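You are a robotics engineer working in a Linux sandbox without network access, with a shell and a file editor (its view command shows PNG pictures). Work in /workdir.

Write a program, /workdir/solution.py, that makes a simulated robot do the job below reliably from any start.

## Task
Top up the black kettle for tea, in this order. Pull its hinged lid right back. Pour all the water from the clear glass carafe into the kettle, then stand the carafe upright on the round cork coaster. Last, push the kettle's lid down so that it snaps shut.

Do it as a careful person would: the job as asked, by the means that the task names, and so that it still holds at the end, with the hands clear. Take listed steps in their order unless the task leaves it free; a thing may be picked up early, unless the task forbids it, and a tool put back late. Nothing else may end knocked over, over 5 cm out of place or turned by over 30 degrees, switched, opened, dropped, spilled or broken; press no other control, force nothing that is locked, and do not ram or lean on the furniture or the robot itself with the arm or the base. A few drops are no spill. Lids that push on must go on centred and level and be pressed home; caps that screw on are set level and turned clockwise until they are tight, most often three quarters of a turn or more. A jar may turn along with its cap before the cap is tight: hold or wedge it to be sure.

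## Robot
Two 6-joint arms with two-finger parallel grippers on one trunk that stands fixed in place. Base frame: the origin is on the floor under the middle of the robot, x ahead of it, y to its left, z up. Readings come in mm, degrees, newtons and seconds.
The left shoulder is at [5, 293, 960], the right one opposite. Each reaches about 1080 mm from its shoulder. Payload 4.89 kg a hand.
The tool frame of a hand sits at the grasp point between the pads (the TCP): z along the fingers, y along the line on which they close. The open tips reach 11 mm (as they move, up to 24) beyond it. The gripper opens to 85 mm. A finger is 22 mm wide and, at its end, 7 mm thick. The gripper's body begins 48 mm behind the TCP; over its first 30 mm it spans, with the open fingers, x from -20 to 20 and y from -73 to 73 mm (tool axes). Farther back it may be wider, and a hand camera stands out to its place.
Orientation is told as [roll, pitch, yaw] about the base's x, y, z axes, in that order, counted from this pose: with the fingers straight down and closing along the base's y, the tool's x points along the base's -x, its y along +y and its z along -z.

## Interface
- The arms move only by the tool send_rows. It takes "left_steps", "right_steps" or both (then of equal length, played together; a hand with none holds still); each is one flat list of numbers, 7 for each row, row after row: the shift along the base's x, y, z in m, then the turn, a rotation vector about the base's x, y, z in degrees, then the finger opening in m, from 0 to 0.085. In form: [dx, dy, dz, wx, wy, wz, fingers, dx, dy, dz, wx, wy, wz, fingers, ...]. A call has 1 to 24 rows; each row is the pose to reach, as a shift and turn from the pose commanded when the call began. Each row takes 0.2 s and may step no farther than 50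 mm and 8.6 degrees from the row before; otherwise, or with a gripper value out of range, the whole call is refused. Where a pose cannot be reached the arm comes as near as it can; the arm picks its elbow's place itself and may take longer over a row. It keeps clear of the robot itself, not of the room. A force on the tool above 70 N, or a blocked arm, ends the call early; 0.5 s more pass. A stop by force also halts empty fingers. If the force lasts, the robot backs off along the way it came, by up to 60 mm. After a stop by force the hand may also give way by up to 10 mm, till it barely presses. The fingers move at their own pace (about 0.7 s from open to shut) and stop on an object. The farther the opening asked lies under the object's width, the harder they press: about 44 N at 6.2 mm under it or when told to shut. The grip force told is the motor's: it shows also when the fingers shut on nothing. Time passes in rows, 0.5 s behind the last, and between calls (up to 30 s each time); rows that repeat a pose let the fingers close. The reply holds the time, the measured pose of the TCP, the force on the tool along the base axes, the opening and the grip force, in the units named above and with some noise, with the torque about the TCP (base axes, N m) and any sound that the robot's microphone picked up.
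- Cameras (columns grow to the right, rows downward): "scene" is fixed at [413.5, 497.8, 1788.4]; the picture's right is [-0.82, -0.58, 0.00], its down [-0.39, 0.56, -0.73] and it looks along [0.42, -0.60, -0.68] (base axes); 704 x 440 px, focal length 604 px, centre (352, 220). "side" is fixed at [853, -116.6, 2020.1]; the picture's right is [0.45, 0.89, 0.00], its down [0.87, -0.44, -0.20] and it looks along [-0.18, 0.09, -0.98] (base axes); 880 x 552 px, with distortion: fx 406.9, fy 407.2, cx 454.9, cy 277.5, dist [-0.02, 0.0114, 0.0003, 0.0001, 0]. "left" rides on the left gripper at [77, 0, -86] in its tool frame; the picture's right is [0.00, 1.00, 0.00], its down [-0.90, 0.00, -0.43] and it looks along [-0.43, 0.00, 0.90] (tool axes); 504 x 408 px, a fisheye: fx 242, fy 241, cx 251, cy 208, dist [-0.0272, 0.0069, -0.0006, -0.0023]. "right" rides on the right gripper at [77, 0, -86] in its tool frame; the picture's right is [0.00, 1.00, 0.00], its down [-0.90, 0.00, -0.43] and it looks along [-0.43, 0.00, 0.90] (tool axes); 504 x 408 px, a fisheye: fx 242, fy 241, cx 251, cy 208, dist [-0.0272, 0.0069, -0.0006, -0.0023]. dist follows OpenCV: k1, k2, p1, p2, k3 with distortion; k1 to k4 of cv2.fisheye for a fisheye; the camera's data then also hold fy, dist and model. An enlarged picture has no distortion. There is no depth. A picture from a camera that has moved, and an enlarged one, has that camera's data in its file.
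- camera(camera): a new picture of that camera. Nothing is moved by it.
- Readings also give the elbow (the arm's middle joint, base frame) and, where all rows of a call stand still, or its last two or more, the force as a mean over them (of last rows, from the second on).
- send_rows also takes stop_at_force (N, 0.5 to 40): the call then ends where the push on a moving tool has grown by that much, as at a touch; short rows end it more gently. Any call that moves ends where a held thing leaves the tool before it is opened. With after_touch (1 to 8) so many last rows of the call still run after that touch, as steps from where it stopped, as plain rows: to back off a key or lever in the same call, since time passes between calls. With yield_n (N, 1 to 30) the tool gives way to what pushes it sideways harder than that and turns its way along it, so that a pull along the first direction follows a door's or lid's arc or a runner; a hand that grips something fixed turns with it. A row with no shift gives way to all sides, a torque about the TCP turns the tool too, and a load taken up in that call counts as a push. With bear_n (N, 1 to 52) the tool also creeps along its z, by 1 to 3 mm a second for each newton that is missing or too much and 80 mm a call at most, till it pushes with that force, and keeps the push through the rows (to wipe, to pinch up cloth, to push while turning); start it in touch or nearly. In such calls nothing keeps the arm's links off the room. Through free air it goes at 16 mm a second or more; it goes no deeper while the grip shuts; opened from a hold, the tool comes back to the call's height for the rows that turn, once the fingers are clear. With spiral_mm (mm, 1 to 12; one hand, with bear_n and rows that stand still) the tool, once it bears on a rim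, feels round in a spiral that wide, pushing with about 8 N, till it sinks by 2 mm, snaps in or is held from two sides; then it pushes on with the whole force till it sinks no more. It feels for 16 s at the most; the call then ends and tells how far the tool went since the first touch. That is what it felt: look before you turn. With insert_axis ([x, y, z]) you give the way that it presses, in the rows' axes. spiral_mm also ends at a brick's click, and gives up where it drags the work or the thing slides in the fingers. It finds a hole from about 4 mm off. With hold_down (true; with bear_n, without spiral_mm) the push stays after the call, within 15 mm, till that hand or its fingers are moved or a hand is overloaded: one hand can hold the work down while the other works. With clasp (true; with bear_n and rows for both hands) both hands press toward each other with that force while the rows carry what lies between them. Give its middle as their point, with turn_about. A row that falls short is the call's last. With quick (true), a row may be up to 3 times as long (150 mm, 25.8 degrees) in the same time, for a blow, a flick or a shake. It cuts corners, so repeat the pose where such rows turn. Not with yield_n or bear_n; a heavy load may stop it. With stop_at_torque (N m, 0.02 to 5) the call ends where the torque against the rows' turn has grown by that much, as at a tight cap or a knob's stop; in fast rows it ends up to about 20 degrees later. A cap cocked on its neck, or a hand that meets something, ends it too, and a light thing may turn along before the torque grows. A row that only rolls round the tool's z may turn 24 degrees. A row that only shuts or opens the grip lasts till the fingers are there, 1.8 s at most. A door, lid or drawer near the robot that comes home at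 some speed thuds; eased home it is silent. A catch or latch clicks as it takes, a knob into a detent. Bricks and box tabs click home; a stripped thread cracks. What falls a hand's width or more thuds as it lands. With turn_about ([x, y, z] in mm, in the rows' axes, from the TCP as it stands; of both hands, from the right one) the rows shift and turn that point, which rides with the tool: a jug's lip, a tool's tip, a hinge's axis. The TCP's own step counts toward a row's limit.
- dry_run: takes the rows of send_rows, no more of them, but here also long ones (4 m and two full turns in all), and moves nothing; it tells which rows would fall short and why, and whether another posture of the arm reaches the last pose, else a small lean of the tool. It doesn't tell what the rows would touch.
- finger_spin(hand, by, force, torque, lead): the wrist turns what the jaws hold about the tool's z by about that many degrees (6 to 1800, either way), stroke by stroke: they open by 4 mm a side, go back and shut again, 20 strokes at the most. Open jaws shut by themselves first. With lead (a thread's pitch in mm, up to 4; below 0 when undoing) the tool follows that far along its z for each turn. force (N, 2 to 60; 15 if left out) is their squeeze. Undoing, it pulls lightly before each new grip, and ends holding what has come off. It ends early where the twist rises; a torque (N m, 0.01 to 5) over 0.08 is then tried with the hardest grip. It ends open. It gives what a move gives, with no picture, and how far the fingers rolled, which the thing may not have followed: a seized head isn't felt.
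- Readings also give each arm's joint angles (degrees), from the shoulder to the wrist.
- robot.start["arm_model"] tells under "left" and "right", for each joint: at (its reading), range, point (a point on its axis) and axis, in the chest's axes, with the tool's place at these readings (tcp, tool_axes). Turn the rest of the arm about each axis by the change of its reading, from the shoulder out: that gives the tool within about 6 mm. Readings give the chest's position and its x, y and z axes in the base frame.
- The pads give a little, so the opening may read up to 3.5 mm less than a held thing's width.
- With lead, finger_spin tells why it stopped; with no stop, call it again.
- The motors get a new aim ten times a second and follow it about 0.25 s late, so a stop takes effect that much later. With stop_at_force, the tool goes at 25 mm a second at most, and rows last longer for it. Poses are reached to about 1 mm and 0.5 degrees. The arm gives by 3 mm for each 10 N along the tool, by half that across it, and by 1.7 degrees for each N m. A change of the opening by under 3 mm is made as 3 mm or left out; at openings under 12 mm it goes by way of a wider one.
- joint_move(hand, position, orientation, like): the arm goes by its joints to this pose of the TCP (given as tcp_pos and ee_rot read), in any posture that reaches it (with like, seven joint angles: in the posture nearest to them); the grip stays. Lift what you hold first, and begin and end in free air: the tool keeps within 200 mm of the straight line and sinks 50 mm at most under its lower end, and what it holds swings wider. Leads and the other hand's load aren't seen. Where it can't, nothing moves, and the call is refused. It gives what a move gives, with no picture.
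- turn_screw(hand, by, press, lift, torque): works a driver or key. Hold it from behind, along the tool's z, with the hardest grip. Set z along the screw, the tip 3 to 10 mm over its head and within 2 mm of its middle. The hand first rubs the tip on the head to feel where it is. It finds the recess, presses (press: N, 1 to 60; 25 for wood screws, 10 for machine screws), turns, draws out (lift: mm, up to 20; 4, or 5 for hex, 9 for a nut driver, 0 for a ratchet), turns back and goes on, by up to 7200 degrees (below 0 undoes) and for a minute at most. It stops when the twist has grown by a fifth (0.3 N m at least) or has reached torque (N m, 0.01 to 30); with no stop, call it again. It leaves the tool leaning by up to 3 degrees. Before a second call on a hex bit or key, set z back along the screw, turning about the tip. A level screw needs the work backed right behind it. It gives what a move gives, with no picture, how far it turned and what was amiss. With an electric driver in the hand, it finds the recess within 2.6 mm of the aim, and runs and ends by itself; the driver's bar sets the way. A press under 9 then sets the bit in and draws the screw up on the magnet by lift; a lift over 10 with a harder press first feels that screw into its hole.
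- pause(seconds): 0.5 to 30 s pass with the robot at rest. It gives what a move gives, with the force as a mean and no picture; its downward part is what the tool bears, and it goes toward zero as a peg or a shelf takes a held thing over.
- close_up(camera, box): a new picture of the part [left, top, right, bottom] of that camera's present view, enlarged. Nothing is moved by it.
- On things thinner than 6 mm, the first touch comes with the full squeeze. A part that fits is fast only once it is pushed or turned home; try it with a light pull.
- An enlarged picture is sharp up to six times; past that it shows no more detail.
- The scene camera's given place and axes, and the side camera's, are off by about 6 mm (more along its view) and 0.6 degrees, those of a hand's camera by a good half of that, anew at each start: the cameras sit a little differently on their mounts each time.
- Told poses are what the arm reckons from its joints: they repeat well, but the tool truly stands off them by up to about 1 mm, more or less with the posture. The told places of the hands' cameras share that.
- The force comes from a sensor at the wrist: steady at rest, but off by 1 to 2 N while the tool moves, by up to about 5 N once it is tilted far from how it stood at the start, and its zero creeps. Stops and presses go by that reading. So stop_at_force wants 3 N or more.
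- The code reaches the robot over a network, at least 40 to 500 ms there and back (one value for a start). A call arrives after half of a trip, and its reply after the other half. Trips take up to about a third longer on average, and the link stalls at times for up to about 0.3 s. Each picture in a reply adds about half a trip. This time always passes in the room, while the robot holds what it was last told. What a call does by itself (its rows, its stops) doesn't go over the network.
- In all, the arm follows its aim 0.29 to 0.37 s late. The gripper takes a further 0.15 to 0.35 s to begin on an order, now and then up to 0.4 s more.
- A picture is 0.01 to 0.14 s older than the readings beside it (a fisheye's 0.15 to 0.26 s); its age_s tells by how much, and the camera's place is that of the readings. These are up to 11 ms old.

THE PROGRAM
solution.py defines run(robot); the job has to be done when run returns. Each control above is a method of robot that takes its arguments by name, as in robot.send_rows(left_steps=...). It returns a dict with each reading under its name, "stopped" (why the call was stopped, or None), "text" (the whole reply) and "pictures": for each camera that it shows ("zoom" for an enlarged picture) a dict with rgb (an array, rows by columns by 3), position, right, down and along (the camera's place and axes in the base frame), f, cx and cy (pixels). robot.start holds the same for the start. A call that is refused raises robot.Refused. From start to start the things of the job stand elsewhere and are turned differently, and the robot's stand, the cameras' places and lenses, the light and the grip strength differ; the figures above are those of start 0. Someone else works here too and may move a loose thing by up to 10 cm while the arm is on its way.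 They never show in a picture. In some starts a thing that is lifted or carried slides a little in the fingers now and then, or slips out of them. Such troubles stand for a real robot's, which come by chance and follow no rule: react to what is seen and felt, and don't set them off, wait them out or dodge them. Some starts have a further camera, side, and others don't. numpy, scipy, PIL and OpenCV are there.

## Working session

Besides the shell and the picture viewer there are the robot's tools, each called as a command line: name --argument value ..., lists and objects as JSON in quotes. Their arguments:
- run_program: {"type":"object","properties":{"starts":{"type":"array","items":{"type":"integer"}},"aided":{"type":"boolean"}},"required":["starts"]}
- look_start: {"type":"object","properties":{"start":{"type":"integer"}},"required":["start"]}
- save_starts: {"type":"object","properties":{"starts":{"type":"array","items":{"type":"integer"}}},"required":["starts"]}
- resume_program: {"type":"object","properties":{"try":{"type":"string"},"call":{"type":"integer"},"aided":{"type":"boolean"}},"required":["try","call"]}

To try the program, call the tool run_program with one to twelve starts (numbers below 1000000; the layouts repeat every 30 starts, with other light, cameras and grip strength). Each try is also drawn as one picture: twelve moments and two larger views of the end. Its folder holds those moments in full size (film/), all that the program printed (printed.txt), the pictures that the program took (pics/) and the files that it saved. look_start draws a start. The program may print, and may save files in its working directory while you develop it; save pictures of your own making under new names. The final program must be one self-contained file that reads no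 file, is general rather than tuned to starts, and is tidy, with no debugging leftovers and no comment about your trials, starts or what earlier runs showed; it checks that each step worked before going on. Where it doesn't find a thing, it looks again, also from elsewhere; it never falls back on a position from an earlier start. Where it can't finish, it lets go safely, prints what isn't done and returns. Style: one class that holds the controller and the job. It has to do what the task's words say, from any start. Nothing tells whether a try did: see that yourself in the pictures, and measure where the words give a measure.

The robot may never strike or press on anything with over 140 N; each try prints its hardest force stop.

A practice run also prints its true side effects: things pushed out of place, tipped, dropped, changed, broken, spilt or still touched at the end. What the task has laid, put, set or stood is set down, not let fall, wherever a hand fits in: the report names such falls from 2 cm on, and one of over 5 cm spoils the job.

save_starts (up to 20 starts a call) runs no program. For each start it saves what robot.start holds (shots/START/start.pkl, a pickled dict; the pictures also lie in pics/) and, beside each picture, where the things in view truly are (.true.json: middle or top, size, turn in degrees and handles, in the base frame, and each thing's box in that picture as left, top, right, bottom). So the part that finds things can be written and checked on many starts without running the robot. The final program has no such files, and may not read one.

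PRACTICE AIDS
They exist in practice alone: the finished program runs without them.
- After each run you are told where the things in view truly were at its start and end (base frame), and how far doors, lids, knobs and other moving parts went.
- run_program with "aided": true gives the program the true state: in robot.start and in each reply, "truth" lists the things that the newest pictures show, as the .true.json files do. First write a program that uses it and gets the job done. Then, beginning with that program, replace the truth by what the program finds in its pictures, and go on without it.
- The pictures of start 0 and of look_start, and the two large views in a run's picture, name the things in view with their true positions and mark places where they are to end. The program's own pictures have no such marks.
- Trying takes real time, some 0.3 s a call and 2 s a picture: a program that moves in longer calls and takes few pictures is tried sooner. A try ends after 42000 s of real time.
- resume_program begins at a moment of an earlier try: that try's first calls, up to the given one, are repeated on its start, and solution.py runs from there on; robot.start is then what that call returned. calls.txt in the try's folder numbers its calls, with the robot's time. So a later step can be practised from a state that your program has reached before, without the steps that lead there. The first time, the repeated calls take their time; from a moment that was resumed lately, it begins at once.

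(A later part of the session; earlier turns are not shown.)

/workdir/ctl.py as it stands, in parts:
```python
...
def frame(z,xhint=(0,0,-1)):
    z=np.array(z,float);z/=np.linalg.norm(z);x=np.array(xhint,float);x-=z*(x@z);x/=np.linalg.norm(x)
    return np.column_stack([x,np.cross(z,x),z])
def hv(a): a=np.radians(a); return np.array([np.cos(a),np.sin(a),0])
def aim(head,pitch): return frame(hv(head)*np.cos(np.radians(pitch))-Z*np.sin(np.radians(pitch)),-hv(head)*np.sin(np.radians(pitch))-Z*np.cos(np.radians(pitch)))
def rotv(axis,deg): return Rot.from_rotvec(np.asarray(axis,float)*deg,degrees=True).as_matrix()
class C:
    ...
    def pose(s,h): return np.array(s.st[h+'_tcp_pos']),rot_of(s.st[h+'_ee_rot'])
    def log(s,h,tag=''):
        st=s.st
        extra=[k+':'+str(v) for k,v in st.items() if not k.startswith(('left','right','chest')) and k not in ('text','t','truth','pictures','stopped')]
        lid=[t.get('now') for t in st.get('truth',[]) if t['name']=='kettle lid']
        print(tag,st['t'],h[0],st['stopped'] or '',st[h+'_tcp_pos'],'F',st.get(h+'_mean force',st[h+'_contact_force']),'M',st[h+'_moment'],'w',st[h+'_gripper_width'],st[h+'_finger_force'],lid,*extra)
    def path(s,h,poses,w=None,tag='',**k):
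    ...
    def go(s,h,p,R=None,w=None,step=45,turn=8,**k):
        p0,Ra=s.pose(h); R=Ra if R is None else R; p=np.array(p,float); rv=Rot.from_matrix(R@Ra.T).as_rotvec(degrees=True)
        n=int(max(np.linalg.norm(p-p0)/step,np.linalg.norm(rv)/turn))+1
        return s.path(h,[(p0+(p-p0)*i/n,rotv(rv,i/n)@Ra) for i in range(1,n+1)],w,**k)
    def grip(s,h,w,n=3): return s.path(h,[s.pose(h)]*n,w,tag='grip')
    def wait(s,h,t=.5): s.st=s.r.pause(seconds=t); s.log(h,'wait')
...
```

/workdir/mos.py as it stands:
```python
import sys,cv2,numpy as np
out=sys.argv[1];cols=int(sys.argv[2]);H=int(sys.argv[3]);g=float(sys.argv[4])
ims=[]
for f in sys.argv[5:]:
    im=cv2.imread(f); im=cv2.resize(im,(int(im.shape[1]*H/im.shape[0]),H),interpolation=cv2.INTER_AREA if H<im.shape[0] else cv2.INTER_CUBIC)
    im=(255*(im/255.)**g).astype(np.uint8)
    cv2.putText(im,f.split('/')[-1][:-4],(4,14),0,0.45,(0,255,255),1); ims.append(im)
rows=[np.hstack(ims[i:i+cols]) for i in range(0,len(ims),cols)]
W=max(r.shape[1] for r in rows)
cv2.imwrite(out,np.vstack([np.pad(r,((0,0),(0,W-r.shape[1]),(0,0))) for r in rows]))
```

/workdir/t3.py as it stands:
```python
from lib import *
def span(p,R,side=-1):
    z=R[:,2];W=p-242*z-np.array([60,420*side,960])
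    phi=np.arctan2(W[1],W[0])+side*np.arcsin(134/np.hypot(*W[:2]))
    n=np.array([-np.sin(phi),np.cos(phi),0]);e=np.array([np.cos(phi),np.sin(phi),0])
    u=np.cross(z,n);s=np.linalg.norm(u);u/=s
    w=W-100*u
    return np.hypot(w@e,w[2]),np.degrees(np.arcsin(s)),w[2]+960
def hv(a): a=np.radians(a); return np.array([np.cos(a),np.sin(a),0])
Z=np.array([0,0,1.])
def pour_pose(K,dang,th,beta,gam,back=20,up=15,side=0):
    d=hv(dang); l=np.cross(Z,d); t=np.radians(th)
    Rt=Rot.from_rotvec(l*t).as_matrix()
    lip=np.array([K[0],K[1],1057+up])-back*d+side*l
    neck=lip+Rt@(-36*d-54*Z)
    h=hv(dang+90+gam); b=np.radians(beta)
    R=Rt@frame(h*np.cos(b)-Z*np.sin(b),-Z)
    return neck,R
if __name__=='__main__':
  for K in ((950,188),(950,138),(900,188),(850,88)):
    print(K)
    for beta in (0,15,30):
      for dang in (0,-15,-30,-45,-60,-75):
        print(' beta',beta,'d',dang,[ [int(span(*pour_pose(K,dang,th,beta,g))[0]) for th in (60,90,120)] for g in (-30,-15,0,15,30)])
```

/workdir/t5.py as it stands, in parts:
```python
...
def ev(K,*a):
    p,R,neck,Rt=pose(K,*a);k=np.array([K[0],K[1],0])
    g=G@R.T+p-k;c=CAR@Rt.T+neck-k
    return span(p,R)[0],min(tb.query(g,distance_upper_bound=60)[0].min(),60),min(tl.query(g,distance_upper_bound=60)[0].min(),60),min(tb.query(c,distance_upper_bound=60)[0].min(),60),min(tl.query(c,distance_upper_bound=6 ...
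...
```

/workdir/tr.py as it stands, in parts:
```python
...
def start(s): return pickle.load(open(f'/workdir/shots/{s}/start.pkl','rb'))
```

```bash
cd /workdir && cat > job.py <<'E'
S=np.array([(0,-15,-35,130,165,110),(30,-25,-32,75,160,75),(60,-35,-30,32,160,42),(75,-40,-27,25,160,31),(90,-45,-22,24,160,21),(105,-50,-16,24,160,17),(118,-52,-13,24,160,17)],float)
def pour_pose(K,th):
    dang,g,r,oa,up=[np.interp(th,S[:,0],S[:,i]) for i in range(1,6)]
    d=hv(dang);Rt=rotv(np.cross(Z,d),th)
    lip=np.array([K[0],K[1],1057+up])+r*hv(oa)
    R=Rt@aim(dang+90+g,0)
    return lip+Rt@(-36*d-54*Z)-5*R[:,2],R
def around(K,a,ha,b,hb):
    va,vb=(a-K)[:2],(b-K)[:2]
    aa,ab=[np.degrees(np.arctan2(v[1],v[0]))%360 for v in (va,vb)]
    n=int(np.linalg.norm(a-b)/22)+2;out=[]
    for i in range(1,n+1):
        t=i/n;t=t*t*(3-2*t)*.5+t*.5;an=aa+(ab-aa)*t
        r=max(np.linalg.norm(va)*(1-t)+np.linalg.norm(vb)*t,np.interp(an,[170,240],[160,215]))
        p=K+r*hv(an);p[2]=a[2]+(b[2]-a[2])*t
        out.append((p,aim(ha+(hb-ha)*t,0)))
    return out
def shot(robot,c,cam,P,rad):
    p,R=c.pose(cam);o=p+R@[77,0,-86];v=R.T@(np.array(P)-o)
    x,y,z=v[1],v@[-.903,0,-.43],v@[-.43,0,.903];r=np.hypot(x,y);t=np.arctan2(r,z)
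    u,w=251+242*t*x/r,208+242*t*y/r;h=242*rad/np.linalg.norm(v)
    robot.close_up(camera=cam,box=[int(max(0,u-h)),int(max(0,w-h)),int(min(504,u+h)),int(min(408,w+h))])
def look(c,h,eye,P):
    R=frame(np.array(P,float)-eye);R=rotv(np.cross(R[:,2],Z)/np.linalg.norm(np.cross(R[:,2],Z)),-15)@R
    c.go(h,np.array(eye)-R@[77,0,-86],R,w=85)
def run(robot):
    c=C(robot)
    T={t['name']:t for t in robot.start['truth']}
    knob=np.array(T['kettle lid']['handles'][0]); piv=np.array(T['kettle lid']['pivot']);K=piv+[0,62,0]
    R=aim(-40,25)
    p=knob+R[:,2]*(-12)-R[:,0]*4
    c.go('left',p-R[:,2]*100+Z*30,R,w=45)
    c.go('left',p-R[:,2]*40,R)
    c.go('left',p,R,step=15)
    c.grip('left',10)
    p,R=c.pose('left');pk,Rk=p,R
    def at(a): Q=rotv([1,0,0],a); return piv+Q@(pk-piv),Q@Rk
    c.path('left',[at(a) for a in (1,2,3,4,5,6,8,11,*range(15,80,5),78,80,81,82)])
    c.grip('left',45)
    p,R=c.pose('left')
    c.go('left',p-R[:,2]*70)
    look(c,'left',K+[-130,400,160],K+[0,0,20])
    Cf=np.array(T['carafe']['centre']);Cf[2]=1041
    head=np.degrees(np.arctan2(Cf[1]+420,Cf[0]-60))+3
    R=aim(head,0)
    c.go('right',Cf-R[:,2]*130+Z*50,R)
    c.go('right',Cf-R[:,2]*110,R)
    print([t for t in robot.camera(camera='right')['truth'] if t['name']=='carafe'])
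    c.go('right',Cf-R[:,2]*5,R,step=20)
    c.wait('right')
    c.grip('right',0)
    c.wait('right')
    robot.camera(camera='right')
    c.go('right',c.pose('right')[0]+Z*70,step=10)
    c.wait('right')
    robot.camera(camera='right')
    p0,R0_=pour_pose(K,0)
    c.path('right',around(K,c.pose('right')[0],head,p0,40))
    c.wait('right')
    c.path('right',[pour_pose(K,t) for t in np.arange(4,69,4)])
    for a in range(68,116,8):
        c.path('right',[pour_pose(K,t) for t in np.arange(a+1,a+9,1)],tag=str(a+8))
        shot(robot,c,'left',K+Z*40,110)
        robot.camera(camera='right')
        c.wait('right')
    c.wait('right',2)
    c.path('right',[pour_pose(K,t) for t in np.arange(110,-1,-5)])
    c.wait('right')
    robot.camera(camera='right')
    T={t['name']:t for t in robot.camera(camera='scene')['truth']}|{t['name']:t for t in robot.camera(camera='side')['truth']}
    print(T)
    O=np.array([t for t in robot.start['truth'] if t['name']=='coaster'][0]['centre']);O[2]=1047
    h2=np.degrees(np.arctan2(O[1]+420,O[0]-60))+15;R=aim(h2,0)
    c.path('right',around(K,c.pose('right')[0],40,O-R[:,2]*5+Z*50,h2))
    c.go('right',O-R[:,2]*5+Z*10,R,step=15)
    c.wait('right')
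    c.go('right',O-R[:,2]*5-Z*8,R,step=2,stop_at_force=4)
    c.wait('right')
    c.grip('right',85)
    c.go('right',c.pose('right')[0]-R[:,2]*80,step=20)
    c.go('right',[450,-300,1250],aim(0,40))
    p,R=at(82)
    c.go('left',p-R[:,2]*70,R,w=45)
    c.go('left',p,R,step=15)
    c.grip('left',10)
    c.path('left',[at(a) for a in (80,77,74,*range(70,9,-5))])
    for a in (8,6,5,4,3,2,1,0,-1,-2,-3):
        c.path('left',[at(a)]*3,tag=str(a))
    c.grip('left',45)
    p,R=c.pose('left')
    c.go('left',p-R[:,2]*70)
E
cat ctl.py job.py > solution.py
```

```text
(no output)
```

run_program --starts '[13]' --aided true

```text
start 13: the program ran to its end; ended at 127 s after 78 calls; force stops 0; side effects: none; picture: runs/005_start13/film.png
truly, at the start (base frame, mm): kettle lid middle [951.0, 185.0, 1060.0], turned to -0.0 degrees (shut 0.0, open 82.0); carafe middle [918.0, -71.0, 970.0], turned -118.0 degrees; kettle middle [950.0, 157.0, 959.0], turned -90.0 degrees; coaster middle [749.0, -154.0, 848.0], turned 48.0 degrees
truly, at the end (base frame, mm): kettle lid middle [950.0, 185.0, 1060.0], turned to -0.0 degrees (shut 0.0, open 82.0); carafe middle [764.0, -143.0, 976.0], turned -110.0 degrees; kettle middle [949.0, 157.0, 959.0], turned -90.0 degrees; coaster middle [749.0, -154.0, 848.0], turned 48.0 degrees; kettle switch middle [853.0, 133.0, 883.0], turned to 0.0 degrees (shut 0.0, open 14.0); kettle base middle [950.0, 188.0, 856.0], turned -90.0 degrees; espresso cup middle [1150.0, 220.0, 1238.0], turned -160.0 degrees; tall glass middle [1150.0, 360.0, 1285.0], turned 0.0 degrees; kettle base plug middle [1238.0, 270.0, 1030.0], turned -90.0 degrees; lid middle [1110.0, 530.0, 1112.0], turned -90.0 degrees; kettle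 base cord middle [1171.0, 248.0, 883.0]; filled tea infuser middle [723.0, 87.0, 865.0], turned 100.0 degrees; tall glass middle [1150.0, 460.0, 1285.0], turned 0.0 degrees; sunflower oil bottle middle [1110.0, 530.0, 981.0], turned -90.0 degrees; top sink counter drawer middle [874.0, 147.0, 722.0], slid to 0.0 (shut 0.0, open 485.0); popcorn scoop middle [950.0, 600.0, 866.0], turned 90.0 degrees
truly, parts that move: kettle lid turns from 0 (shut) to 82 (open) degrees: -0 at the start, -0 to 81.8 on the way, -0 at the end; kettle switch turns from 0 (shut) to 14 (open) degrees: 0 at the start, 0 to 0 on the way, 0 at the end; top sink counter drawer slides from 0 (shut) to 485 (open) mm: 0 at the start, 0 to 0 on the way, 0 at the end; kitchen scale tare button slides from 0 (shut) to 2 (open) mm: -0 at the start, -0 to -0 on the way, -0 at the end
.07, 0.2] w 55.3 32.4 [81.8]
 88.8 r stopped in row 5 (right hand): the force on the tool changed by as much as was asked; the commanded pose now lies on the row's line, as far along as the tool got [744.8, -157.0, 1051.7] F [0.9, -2.4, -4.0] M [-0.08, 0.1, 0.26] w 55.3 32.2 [81.8] stopped in row 5 (right hand):the force on the tool changed by as much as was asked; the commanded pose now lies on the row's line, as far along as the tool got
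wait 89.9 r  [744.8, -157.0, 1051.7] F [1.03, -2.05, -4.64] M [-0.04, 0.11, 0.23] w 55.3 31.8 [81.8]
grip 91.8 r  [744.8, -157.0, 1051.6] F [1.13, -2.02, -0.85] M [0.01, 0.0, 0.21] w 85.1 0.1 [81.8]
 93.4 r  [679.3, -204.1, 1051.5] F [0.6, -1.9, -0.2] M [0.03, -0.02, 0.18] w 85.1 0.1 [81.8]
 96.6 r  [451.8, -300.0, 1250.5] F [-0.5, -2.0, -0.1] M [0.18, -0.07, 0.18] w 85.1 0.1 [81.8]
 99.7 l  [894.1, 81.8, 1188.8] F [-1.1, 2.5, 1.5] M [-0.32, 0.08, -0.24] w 45.2 0.0 [81.8]
 102.3 l  [943.0, 108.4, 1144.3] F [-0.6, 1.2, 1.5] M [-0.2, 0.11, -0.09] w 45.2 0.1 [81.8]
grip 104.3 l  [942.8, 108.4, 1143.9] F [-1.32, 1.23, 1.48] M [-0.3, 0.18, -0.01] w 23.6 35.8 [81.4]
 108.2 l  [941.6, 198.8, 1106.8] F [-5.5, -0.5, -1.7] M [-0.01, -0.16, 0.01] w 23.2 35.9 [12.9]
8 109.6 l  [942.4, 200.9, 1102.9] F [-6.31, -2.18, -0.32] M [-0.19, -0.12, 0.01] w 23.2 35.9 [9.8]
6 110.9 l  [943.2, 203.3, 1100.4] F [-7.53, -2.26, 1.57] M [-0.37, 0.04, -0.11] w 23.2 35.9 [7.7]
5 112.3 l  [942.8, 204.0, 1099.2] F [-8.33, -3.15, 2.09] M [-0.45, 0.13, -0.12] w 23.2 35.8 [6.7]
4 113.6 l  [942.9, 204.7, 1097.4] F [-8.12, -3.17, 2.15] M [-0.43, 0.16, -0.13] w 23.2 35.2 [5.3]
3 115.0 l  [943.0, 205.5, 1095.1] F [-8.49, -1.48, 1.89] M [-0.37, 0.07, -0.17] w 23.2 35.6 [3.8]
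2 116.3 l  [942.9, 205.9, 1094.1] F [-9.06, -0.99, 0.81] M [-0.32, 0.12, -0.06] w 23.2 35.9 [2.9]
1 117.6 l  [943.2, 206.5, 1093.6] F [-8.51, -1.03, 2.43] M [-0.09, -0.02, -0.01] w 23.2 35.3 [2.5]
0 119.0 l  [942.8, 207.2, 1092.7] F [-7.84, 0.01, 4.31] M [-0.02, -0.2, -0.08] w 23.2 35.7 [2.2]
-1 120.3 l  [942.5, 207.2, 1092.0] F [-9.17, 0.19, 6.82] M [-0.02, -0.31, -0.04] w 23.2 36.0 [1.9]
-2 121.6 l  [942.7, 208.2, 1090.3] F [-9.4, -1.17, 8.97] M [-0.15, -0.25, 0.13] w 23.2 35.7 [0.7] heard:click
-3 123.0 l  [942.5, 208.8, 1088.9] F [-11.07, -0.04, 12.5] M [-0.15, -0.09, -0.09] w 23.2 36.0 [-0.0]
grip 125.5 l  [941.7, 208.8, 1088.8] F [-1.63, 1.87, -0.67] M [-0.13, -0.15, 0.11] w 45.2 0.1 [-0.0]
 126.8 l  [897.7, 252.5, 1106.1] F [-1.2, 2.1, -0.9] M [-0.18, -0.19, 0.03] w 45.2 0.0 [-0.0]
```

```bash
cd /workdir && head -48 runs/005_start13/printed.txt | cut -c1-170; ls runs/005_start13/pics/ | grep png | tr '\n' ' '; python3 mos.py view/a.png 5 330 0.6 $(ls runs/005_start13/pics/*zoom.png) $(ls runs/005_start13/pics/*right.png | tail -9)
```

```text
 3.9 l  [873.6, 265.1, 1163.7] F [-0.9, 1.8, -0.1] M [-0.12, -0.08, 0.06] w 45.2 0.0 [-0.0]
 5.1 l  [915.2, 230.3, 1109.0] F [-1.8, 1.8, -0.2] M [-0.13, -0.14, 0.14] w 45.2 0.1 [-0.0]
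 6.4 l  [943.3, 206.9, 1091.4] F [-1.4, 2.1, -0.7] M [-0.18, -0.16, 0.06] w 45.2 0.1 [-0.0]
grip 8.3 l  [943.0, 207.0, 1091.5] F [-0.32, 2.04, 0.15] M [-0.02, -0.06, -0.22] w 23.6 36.0 [-0.0]
 13.9 l  [942.8, 108.2, 1144.3] F [-2.4, 4.1, 0.6] M [-0.16, 0.47, -0.13] w 23.2 35.5 [80.4]
 14.8 l  [943.2, 106.2, 1143.9] F [-1.9, 3.6, -3.3] M [-0.15, 0.34, -0.35] w 23.2 35.7 [81.6]
grip 17.6 l  [943.2, 106.2, 1143.9] F [-0.25, 2.16, 0.72] M [-0.24, 0.1, -0.16] w 45.2 0.0 [81.8]
 18.8 l  [895.0, 81.6, 1189.2] F [0.2, 2.0, 1.0] M [-0.25, 0.12, -0.13] w 45.2 0.0 [81.8]
 22.6 l  [855.2, 477.8, 1238.0] F [-1.7, 1.0, -0.8] M [-0.16, -0.2, 0.26] w 85.1 0.0 [81.8]
 25.8 r  [799.8, -126.1, 1091.5] F [0.7, -2.2, 0.2] M [0.0, 0.0, 0.24] w 85.1 0.1 [81.8]
 26.9 r  [818.9, -117.7, 1040.9] F [0.1, -2.1, -0.3] M [0.04, -0.07, 0.23] w 85.1 0.0 [81.8]
[{'name': 'carafe', 'centre': [918.0, -71.0, 970.0], 'size': [98.0, 98.0, 250.0], 'yaw': -118.0, 'tilt': 0, 'foot_top_z': [845.0, 1095.0]}]
 29.0 r  [913.5, -73.0, 1040.9] F [0.4, -2.2, -0.7] M [0.04, -0.08, 0.22] w 85.1 0.1 [81.8]
wait 30.1 r  [913.4, -73.1, 1040.6] F [0.32, -2.36, -0.43] M [0.03, -0.05, 0.25] w 85.1 0.0 [81.8]
grip 32.8 r  [913.4, -73.1, 1041.0] F [0.49, -3.91, 0.15] M [-0.09, 0.0, 0.21] w 56.0 36.2 [81.8]
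wait 33.9 r  [913.4, -73.2, 1041.0] F [0.67, -4.7, 0.36] M [-0.05, -0.06, 0.24] w 56.0 35.7 [81.8]
 36.5 r  [913.1, -72.8, 1110.1] F [1.0, -1.5, -9.0] M [0.02, -0.04, 0.17] w 56.0 35.2 [81.8]
wait 37.5 r  [913.4, -72.8, 1110.4] F [0.73, -2.05, -8.94] M [0.0, 0.0, 0.24] w 56.0 35.5 [81.8]
 41.7 r  [786.0, 227.5, 1113.4] F [1.2, -1.8, -8.8] M [0.03, -0.02, 0.19] w 55.3 32.7 [81.8]
wait 42.8 r  [786.2, 227.1, 1113.5] F [0.9, -2.03, -8.76] M [-0.01, 0.02, 0.2] w 55.3 32.9 [81.8]
 47.2 r  [869.2, 234.3, 1107.9] F [0.7, -2.1, -8.9] M [-0.48, -0.65, 0.21] w 55.3 32.4 [81.8]
76 49.6 r  [877.4, 231.9, 1111.2] F [0.8, -2.1, -7.9] M [-0.62, -0.56, 0.2] w 55.3 32.7 [81.8]
wait 51.0 r  [877.3, 232.0, 1111.3] F [0.92, -2.04, -8.12] M [-0.64, -0.51, 0.24] w 55.3 32.7 [81.8]
84 53.3 r  [881.9, 233.3, 1113.5] F [0.7, -1.9, -8.4] M [-0.62, -0.58, 0.17] w 55.3 32.2 [81.8]
wait 54.7 r  [881.3, 233.1, 1114.5] F [0.74, -1.88, -8.3] M [-0.67, -0.53, 0.18] w 55.3 32.7 [81.8]
92 57.2 r  [888.5, 230.0, 1116.5] F [0.6, -2.4, -8.2] M [-0.58, -0.5, 0.2] w 55.3 32.5 [81.8]
wait 58.5 r  [887.5, 230.5, 1116.9] F [0.8, -2.14, -7.85] M [-0.56, -0.47, 0.17] w 55.3 32.2 [81.8]
100 60.9 r  [893.1, 227.3, 1121.9] F [0.9, -1.8, -6.7] M [-0.48, -0.35, 0.15] w 55.3 32.0 [81.8]
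wait 62.3 r  [892.7, 227.5, 1122.1] F [0.92, -1.94, -6.49] M [-0.4, -0.34, 0.18] w 55.3 32.0 [81.8]
108 64.6 r  [898.5, 224.0, 1126.6] F [0.5, -1.6, -5.5] M [-0.39, -0.28, 0.14] w 55.3 32.2 [81.8]
wait 66.0 r  [898.5, 224.1, 1126.5] F [0.6, -1.7, -5.58] M [-0.34, -0.3, 0.18] w 55.3 32.8 [81.8]
116 68.3 r  [903.8, 218.8, 1130.6] F [0.9, -1.7, -5.3] M [-0.34, -0.24, 0.17] w 55.3 32.8 [81.8]
wait 69.7 r  [903.9, 218.7, 1130.5] F [0.87, -1.96, -5.43] M [-0.3, -0.27, 0.18] w 55.3 32.1 [81.8]
wait 72.3 r  [903.9, 218.7, 1130.5] F [0.88, -1.97, -5.4] M [-0.34, -0.23, 0.18] w 55.3 32.5 [81.8]
 78.0 r  [785.6, 227.2, 1112.8] F [1.2, -2.2, -5.7] M [-0.01, -0.03, 0.23] w 55.3 32.4 [81.8]
wait 79.1 r  [785.6, 227.4, 1112.9] F [1.07, -1.94, -5.39] M [-0.02, 0.0, 0.22] w 55.3 32.7 [81.8]
{'kettle lid': {'name': 'kettle lid', 'centre': [950.0, 135.0, 1117.0], 'handles': [[950.0, 113.0, 1137.0]], 'moves': 'turns', 'axis': [1.0, 0.01, 0.0], 'pivot': [950.0, 
 84.1 r  [745.2, -156.5, 1097.3] F [0.4, -1.9, -5.3] M [-0.03, 0.04, 0.14] w 55.3 33.0 [81.8]
 86.0 r  [745.0, -156.9, 1056.8] F [0.9, -2.3, -4.8] M [-0.07, 0.09, 0.25] w 55.3 32.7 [81.8]
wait 87.1 r  [745.1, -157.0, 1056.9] F [0.84, -2.24, -4.83] M [-0.04, 0.07, 0.2] w 55.3 32.4 [81.8]
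 88.8 r stopped in row 5 (right hand): the force on the tool changed by as much as was asked; the commanded pose now lies on the row's line, as far along as the tool got 
wait 89.9 r  [744.8, -157.0, 1051.7] F [1.03, -2.05, -4.64] M [-0.04, 0.11, 0.23] w 55.3 31.8 [81.8]
grip 91.8 r  [744.8, -157.0, 1051.6] F [1.13, -2.02, -0.85] M [0.01, 0.0, 0.21] w 85.1 0.1 [81.8]
 93.4 r  [679.3, -204.1, 1051.5] F [0.6, -1.9, -0.2] M [0.03, -0.02, 0.18] w 85.1 0.1 [81.8]
 96.6 r  [451.8, -300.0, 1250.5] F [-0.5, -2.0, -0.1] M [0.18, -0.07, 0.18] w 85.1 0.1 [81.8]
 99.7 l  [894.1, 81.8, 1188.8] F [-1.1, 2.5, 1.5] M [-0.32, 0.08, -0.24] w 45.2 0.0 [81.8]
 102.3 l  [943.0, 108.4, 1144.3] F [-0.6, 1.2, 1.5] M [-0.2, 0.11, -0.09] w 45.2 0.1 [81.8]
grip 104.3 l  [942.8, 108.4, 1143.9] F [-1.32, 1.23, 1.48] M [-0.3, 0.18, -0.01] w 23.6 35.8 [81.4]
000_left.png 000_right.png 000_scene.png 000_side.png 015_right.png 021_right.png 025_right.png 032_zoom.png 033_right.png 037_zoom.png 038_right.png 041_zoom.png 042_right.png 046_zoom.png 047_right.png 051_zoom.png 052_right.png 055_zoom.png 056_right.png 063_right.png 064_scene.png 065_side.png 
```

View /workdir/view/a.png

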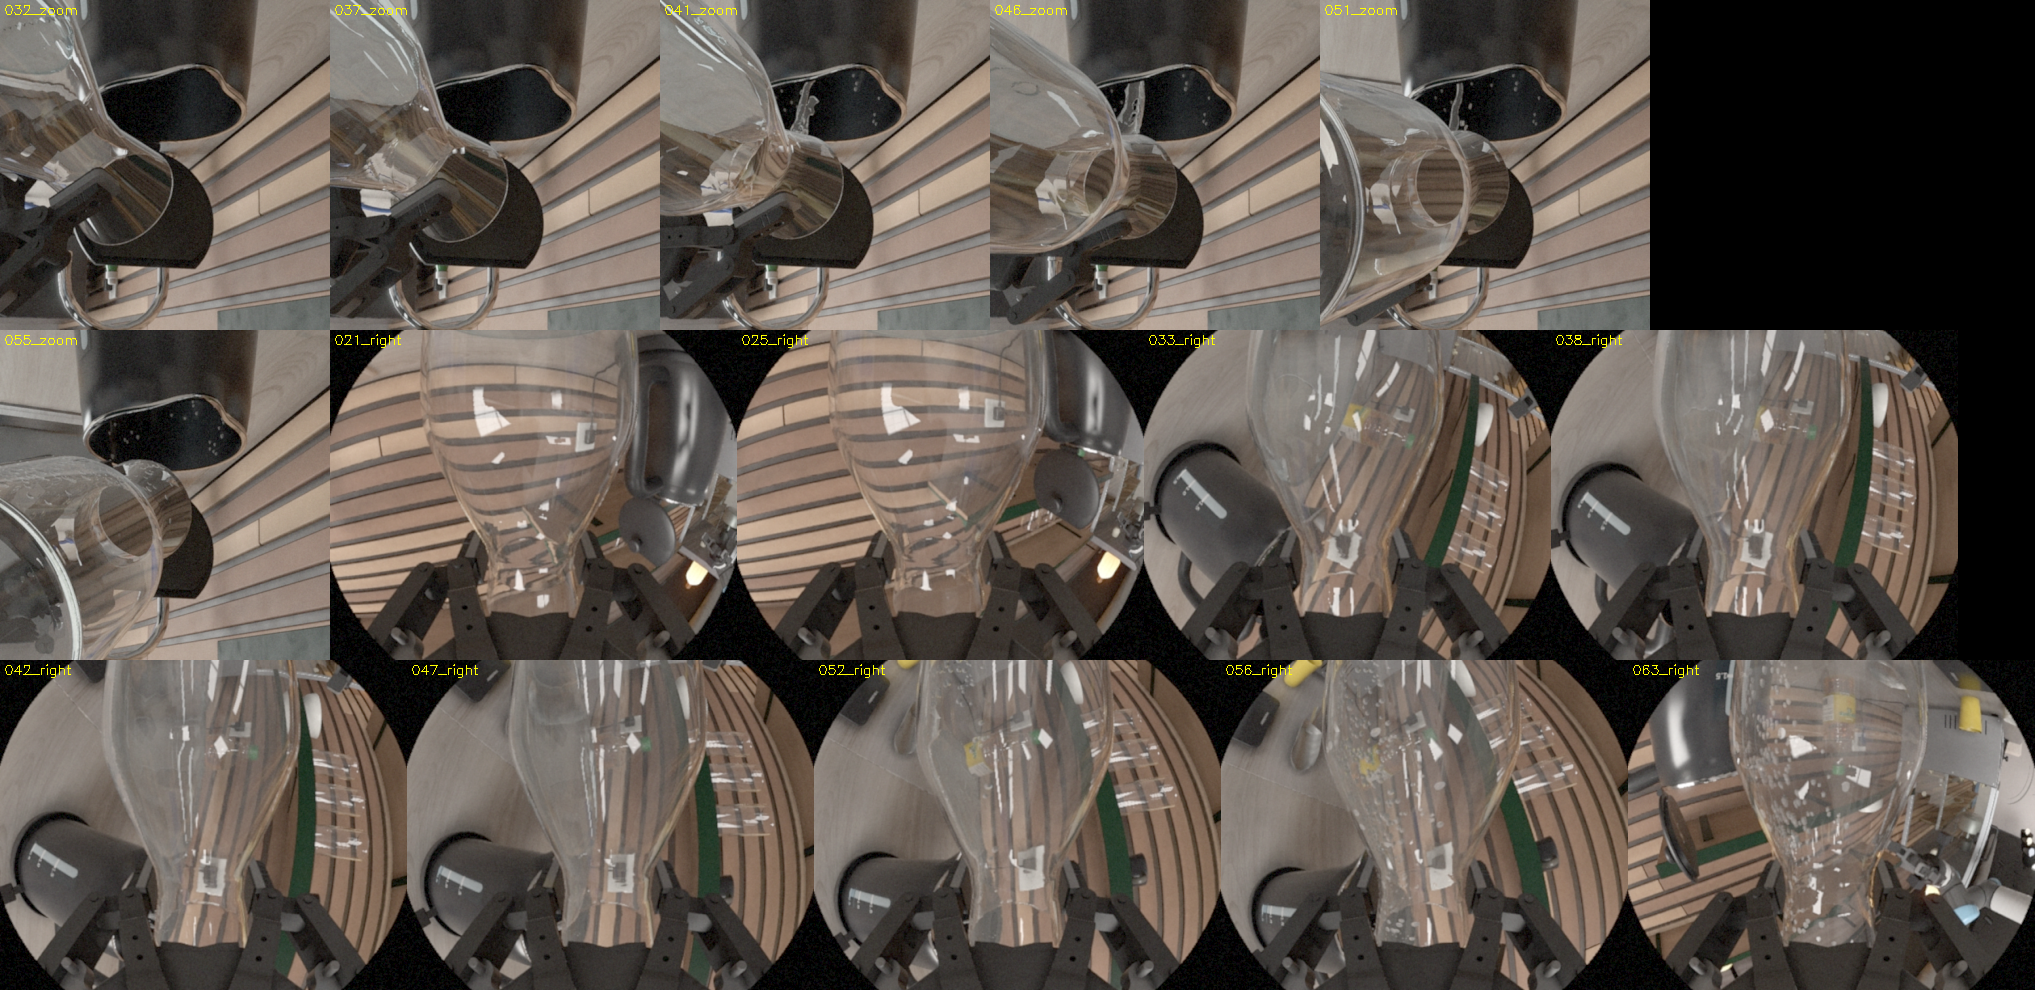

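```bash
cd /workdir && cat > t7.py <<'E'
from t5 import *
K=(950,188)
for th,up in ((45,62),(60,46),(75,33),(90,22),(100,18),(110,17),(122,17)):
  for gam in (0,-5,-10):
    res=[]
    for dang in range(-65,-19,5):
      for oa in (150,165,180):
        r={45:55,60:34}.get(th,25)
        e=ev(K,dang,th,gam,r*hv(oa)[:2],up)
        res.append((min(815-e[0]+6,*e[1:]),dang,oa,np.round(e)))
    res.sort(key=lambda x:-x[0]);print(th,gam,[(r[1],r[2],r[3].tolist()) for r in res[:3]])
E
python3 t7.py
```

```text
45 0 [(-40, 180, [768.0, 28.0, 47.0, 44.0, 38.0]), (-55, 165, [791.0, 28.0, 60.0, 44.0, 56.0]), (-45, 180, [769.0, 28.0, 51.0, 42.0, 40.0])]
45 -5 [(-30, 180, [760.0, 31.0, 41.0, 47.0, 35.0]), (-45, 165, [774.0, 31.0, 59.0, 47.0, 52.0]), (-25, 180, [764.0, 31.0, 37.0, 47.0, 33.0])]
45 -10 [(-30, 165, [761.0, 33.0, 47.0, 48.0, 46.0]), (-45, 150, [784.0, 33.0, 60.0, 48.0, 60.0]), (-35, 165, [762.0, 33.0, 52.0, 48.0, 49.0])]
60 0 [(-55, 180, [796.0, 11.0, 54.0, 31.0, 38.0]), (-50, 180, [790.0, 11.0, 50.0, 32.0, 35.0]), (-60, 180, [805.0, 11.0, 59.0, 30.0, 40.0])]
60 -5 [(-55, 180, [792.0, 16.0, 58.0, 31.0, 38.0]), (-50, 180, [784.0, 16.0, 53.0, 32.0, 35.0]), (-45, 180, [779.0, 16.0, 49.0, 33.0, 33.0])]
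60 -10 [(-30, 180, [769.0, 19.0, 41.0, 34.0, 25.0]), (-45, 165, [782.0, 19.0, 52.0, 34.0, 41.0]), (-35, 180, [769.0, 19.0, 44.0, 34.0, 27.0])]
75 0 [(-45, 180, [794.0, 5.0, 33.0, 31.0, 28.0]), (-40, 180, [793.0, 5.0, 30.0, 31.0, 25.0]), (-55, 165, [808.0, 5.0, 43.0, 31.0, 40.0])]
75 -5 [(-55, 180, [798.0, 10.0, 44.0, 30.0, 34.0]), (-50, 180, [791.0, 10.0, 39.0, 30.0, 31.0]), (-45, 180, [787.0, 10.0, 35.0, 31.0, 28.0])]
75 -10 [(-50, 180, [788.0, 15.0, 41.0, 30.0, 31.0]), (-55, 180, [795.0, 15.0, 46.0, 30.0, 34.0]), (-45, 180, [783.0, 15.0, 37.0, 31.0, 28.0])]
90 0 [(-40, 180, [795.0, 10.0, 28.0, 30.0, 20.0]), (-45, 180, [795.0, 10.0, 30.0, 30.0, 22.0]), (-55, 165, [808.0, 10.0, 38.0, 30.0, 33.0])]
90 -5 [(-45, 180, [789.0, 14.0, 30.0, 30.0, 22.0]), (-40, 180, [789.0, 14.0, 28.0, 30.0, 20.0]), (-55, 165, [802.0, 14.0, 38.0, 30.0, 33.0])]
90 -10 [(-50, 165, [793.0, 17.0, 32.0, 30.0, 31.0]), (-55, 180, [794.0, 17.0, 38.0, 30.0, 27.0]), (-40, 180, [784.0, 17.0, 28.0, 30.0, 20.0])]
100 0 [(-50, 165, [803.0, 13.0, 28.0, 31.0, 25.0]), (-45, 165, [801.0, 13.0, 24.0, 31.0, 24.0]), (-35, 180, [801.0, 13.0, 26.0, 31.0, 15.0])]
100 -5 [(-55, 165, [802.0, 16.0, 31.0, 31.0, 27.0]), (-50, 165, [798.0, 16.0, 27.0, 31.0, 25.0]), (-45, 180, [791.0, 16.0, 28.0, 31.0, 17.0])]
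100 -10 [(-55, 165, [798.0, 20.0, 30.0, 31.0, 27.0]), (-55, 180, [794.0, 20.0, 32.0, 30.0, 21.0]), (-50, 165, [794.0, 20.0, 26.0, 31.0, 25.0])]
110 0 [(-50, 165, [804.0, 17.0, 25.0, 32.0, 19.0]), (-45, 165, [803.0, 16.0, 23.0, 32.0, 18.0]), (-40, 165, [805.0, 16.0, 21.0, 33.0, 17.0])]
110 -5 [(-55, 165, [802.0, 20.0, 27.0, 31.0, 20.0]), (-50, 165, [799.0, 20.0, 24.0, 32.0, 19.0]), (-45, 165, [799.0, 20.0, 22.0, 32.0, 18.0])]
110 -10 [(-55, 165, [799.0, 23.0, 25.0, 31.0, 20.0]), (-50, 165, [797.0, 23.0, 23.0, 32.0, 19.0]), (-45, 165, [797.0, 23.0, 22.0, 32.0, 18.0])]
122 0 [(-55, 165, [808.0, 22.0, 18.0, 31.0, 12.0]), (-50, 165, [806.0, 22.0, 14.0, 32.0, 12.0]), (-45, 165, [806.0, 22.0, 10.0, 32.0, 12.0])]
122 -5 [(-50, 150, [807.0, 25.0, 17.0, 34.0, 18.0]), (-55, 150, [808.0, 25.0, 20.0, 33.0, 18.0]), (-45, 150, [809.0, 24.0, 12.0, 35.0, 18.0])]
122 -10 [(-50, 150, [806.0, 28.0, 17.0, 34.0, 18.0]), (-55, 150, [806.0, 28.0, 19.0, 33.0, 18.0]), (-60, 150, [808.0, 28.0, 22.0, 32.0, 18.0])]
```

```bash
cd /workdir && cat > job.py <<'E'
import pickle
S=np.array([(0,130,110),(30,78,80),(45,55,66),(60,35,54),(75,26,43),(90,25,29),(100,25,23),(110,25,20),(122,25,20)],float)
def pour_pose(K,th):
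    r,up=[np.interp(th,S[:,0],S[:,i]) for i in (1,2)]
    d=hv(-48);Rt=rotv(np.cross(Z,d),th)
    lip=np.array([K[0],K[1],1057+up])+r*hv(165)
    R=Rt@aim(42,0)
    return lip+Rt@(-36*d-54*Z)-3*R[:,2],R
def around(K,a,ha,b,hb):
    va,vb=(a-K)[:2],(b-K)[:2]
    aa,ab=[np.degrees(np.arctan2(v[1],v[0]))%360 for v in (va,vb)]
    n=int(np.linalg.norm(a-b)/22)+2;out=[]
    for i in range(1,n+1):
        t=i/n;t=t*t*(3-2*t)*.5+t*.5;an=aa+(ab-aa)*t
        r=max(np.linalg.norm(va)*(1-t)+np.linalg.norm(vb)*t,np.interp(an,[170,240],[160,205]))
        p=K+r*hv(an);p[2]=a[2]+(b[2]-a[2])*t
        out.append((p,aim(ha+(hb-ha)*t,0)))
    return out
class D(C):
    def __init__(s,r):
        super().__init__(r); s.data=[]; s.T={}; s.upd(r.start)
        for k,p in r.start['pictures'].items(): s.keep('start',k,p)
    def upd(s,st):
        for t in st.get('truth',[]):
            o=s.T.get(t['name'])
            if o and t['name'] in ('carafe','coaster','kettle') and not s.__dict__.get('held') and np.linalg.norm(np.subtract(o['centre'],t['centre']))>4: print('MOVED',t['name'],o['centre'],t['centre'],t['tilt'])
            s.T[t['name']]=t
    def log(s,h,tag=''):
        s.upd(s.st)
        if s.st['stopped']: s.st['stopped']=s.st['stopped'][:110]
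        s.st={k:v for k,v in s.st.items() if not k.startswith('stopped in')}
        super().log(h,tag)
    def keep(s,tag,cam,p):
        s.data.append(dict(tag=tag,cam=cam,pic=p,truth={k:dict(v) for k,v in s.T.items()},tool={h:s.pose(h) for h in ('left','right')},width={h:s.st[h+'_gripper_width'] for h in ('left','right')}))
    def pic(s,tag,cam,box=None):
        r=s.r.camera(camera=cam) if box is None else s.r.close_up(camera=cam,box=[int(v) for v in box])
        s.upd(r); s.keep(tag,cam,list(r['pictures'].values())[0])
    def shot(s,tag,cam,P,rad):
        p,R=s.pose(cam);o=p+R@[77,0,-86];v=R.T@(np.array(P)-o)
        x,y,z=v[1],v@[-.903,0,-.43],v@[-.43,0,.903];r=np.hypot(x,y);t=np.arctan2(r,z)
        u,w=251+242*t*x/r,208+242*t*y/r;h=242*np.arctan(rad/np.linalg.norm(v))
        s.pic(tag,cam,[max(0,u-h),max(0,w-h),min(504,u+h),min(408,w+h)])
    def look(s,h,eye,P,w=85):
        v=np.array(P,float)-eye
        R=aim(np.degrees(np.arctan2(v[1],v[0])),np.degrees(np.arctan2(-v[2],np.hypot(*v[:2])))+8)
        s.go(h,np.array(eye)-R@[77,0,-86],R,w=w)
    def at(s,n): return np.array(s.T[n]['centre'])
def run(robot):
    c=D(robot)
    try: job(c)
    finally: pickle.dump(c.data,open('data.pkl','wb'))
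def job(c):
    for h in ('left','right'): c.pic('fingers',h,[121,190,381,350])
    def home(h):
        R=aim(-20,50) if h=='left' else aim(12,50)
        c.go(h,np.array([350,200 if h=='left' else -220,1380])-R@[77,0,-86],R,w=85)
    for h in ('left','right'):
        home(h); c.pic('survey',h); c.pic('surveyzoom',h,[131,10,371,250])
    c.pic('fingers2','left',[121,190,381,350])
    c.shot('far carafe','right',c.at('carafe')+[10,-10,0],190)
    c.shot('far carafe','left',c.at('carafe')+[10,-10,0],190)
    knob=np.array(c.T['kettle lid']['handles'][0])
    c.look('left',knob-hv(-10)*280+Z*35,knob-Z*40); c.shot('kettleA','left',knob-Z*40,150)
    c.look('left',knob-hv(-50)*230+Z*30,knob-Z*20); c.shot('kettleB','left',knob-Z*20,110)
    knob=np.array(c.T['kettle lid']['handles'][0]); piv=np.array(c.T['kettle lid']['pivot']);K=piv+[0,62,0]
    R=aim(-30,18)
    p=knob+R[:,2]*(-12)-R[:,0]*4.5
    c.go('left',p-R[:,2]*60+Z*15,R,w=50)
    c.shot('kettleC','left',knob,60)
    c.go('left',p,R,step=15)
    c.grip('left',10)
    pk,Rk=c.pose('left')
    def at(a): Q=rotv([1,0,0],a); return piv+Q@(pk-piv),Q@Rk
    for a in (2,3,4,5): c.path('left',[at(a-.5),at(a)],tag=str(a))
    c.path('left',[at(a) for a in (7,10,*range(14,80,5),81,82,82.5)])
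    c.grip('left',50)
    p,R=c.pose('left')
    c.go('left',p-R[:,2]*70)
    c.look('left',knob-hv(-35)*280+Z*70,knob); c.shot('open','left',knob,150)
    home('left')
    for _ in range(3):
        Cf=c.at('carafe');Cf[2]=1041
        head=np.degrees(np.arctan2(Cf[1]+420,Cf[0]-60))+3
        R=aim(head,0)
        c.look('right',Cf-R[:,2]*300+Z*190,Cf-Z*60); c.shot('carafeA','right',Cf-Z*70,170)
        if np.linalg.norm((c.at('carafe')-Cf)[:2])>4: continue
        c.go('right',Cf-R[:,2]*110,R); c.pic('carafeB','right'); c.shot('carafeBz','right',Cf-Z*40,120)
        if np.linalg.norm((c.at('carafe')-Cf)[:2])>4: continue
        c.go('right',Cf-R[:,2]*55,R,step=20); c.pic('carafeC','right')
        if np.linalg.norm((c.at('carafe')-Cf)[:2])<4: break
        c.go('right',Cf-R[:,2]*150,R)
    c.go('right',Cf-R[:,2]*3,R,step=20)
    c.wait('right')
    c.grip('right',0); c.held=True
    c.pic('held0','right')
    def where(tag):
        t=c.T['carafe'];p,R=c.pose('right');print(tag,'in hand',np.round(R.T@(np.array(t['centre'])-p),1),t['tilt'],t['centre'])
    where('grip')
    c.go('right',c.pose('right')[0]+Z*70,step=10)
    c.wait('right');where('lift')
    p0,R0_=pour_pose(K,0)
    c.path('right',around(K,c.pose('right')[0],head,p0,42))
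    c.pic('held1','right');where('carried')
    c.shot('prepour','left',K-Z*30,200)
    c.path('right',[pour_pose(K,t) for t in np.arange(4,73,4)]);where('72')
    c.pic('held72','right')
    c.path('right',[pour_pose(K,t) for t in np.arange(73,97,1)]);where('96')
    c.path('right',[pour_pose(K,t) for t in np.arange(97,121,1)]);where('120')
    c.wait('right',1);c.wait('right',1)
    c.path('right',[pour_pose(K,t) for t in np.arange(115,-1,-5)])
    c.wait('right')
    c.pic('held2','right');where('back')
    O=c.at('coaster');O[2]=1047
    h2=np.degrees(np.arctan2(O[1]+420,O[0]-60))+15;R=aim(h2,0)
    c.path('right',around(K,c.pose('right')[0],42,O-R[:,2]*3+Z*50,h2))
    c.look('left',np.array([min(O[0]-130,K[0]-330),O[1]+330,845+380]),O-Z*130)
    c.shot('hover','left',O-Z*90,200); c.pic('held3','right');where('hover')
    O=c.at('coaster');O[2]=1047
    c.go('right',O-R[:,2]*3+Z*50,R,step=15)
    c.go('right',O-R[:,2]*3+Z*12,R,step=15)
    c.shot('hover2','left',O-Z*150,130)
    c.go('right',O-R[:,2]*3-Z*10,R,step=1,stop_at_force=4)
    c.wait('right')
    c.grip('right',85)
    c.go('right',c.pose('right')[0]-R[:,2]*70,step=20)
    c.shot('stood','left',O-Z*90,200)
    print('final',c.at('carafe')-c.at('coaster'))
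    c.go('right',c.pose('right')[0]+Z*150)
    home('right')
    c.look('left',knob-hv(-35)*280+Z*70,knob)
    p,R=at(82)
    c.go('left',p-R[:,2]*70,R,w=50)
    c.go('left',p,R,step=15)
    c.grip('left',10)
    c.path('left',[at(a) for a in (80,77,74,*range(70,9,-5),7,5,3.5,2.5)])
    c.grip('left',50)
    p,R=c.pose('left')
    c.go('left',p-R[:,2]*60+Z*15)
    c.shot('ajar','left',knob,60)
    tip=knob+Z*5+hv(-30)*2-R@[11,0,24]
    c.go('left',tip+Z*25-R[:,2]*20,w=0); c.go('left',tip+Z*8)
    for f in (8,8,10,12):
        c.go('left',c.pose('left')[0]-Z*12,step=.6,stop_at_force=f); print('depth',c.pose('left')[0]-tip)
        if 'click' in c.st['text']: break
    c.go('left',tip+Z*25)
    c.go('left',p-R[:,2]*60+Z*15,w=50)
    c.shot('shut','left',knob,60)
    home('left')
E
cat ctl.py job.py > solution.py
```

```text
(no output)
```

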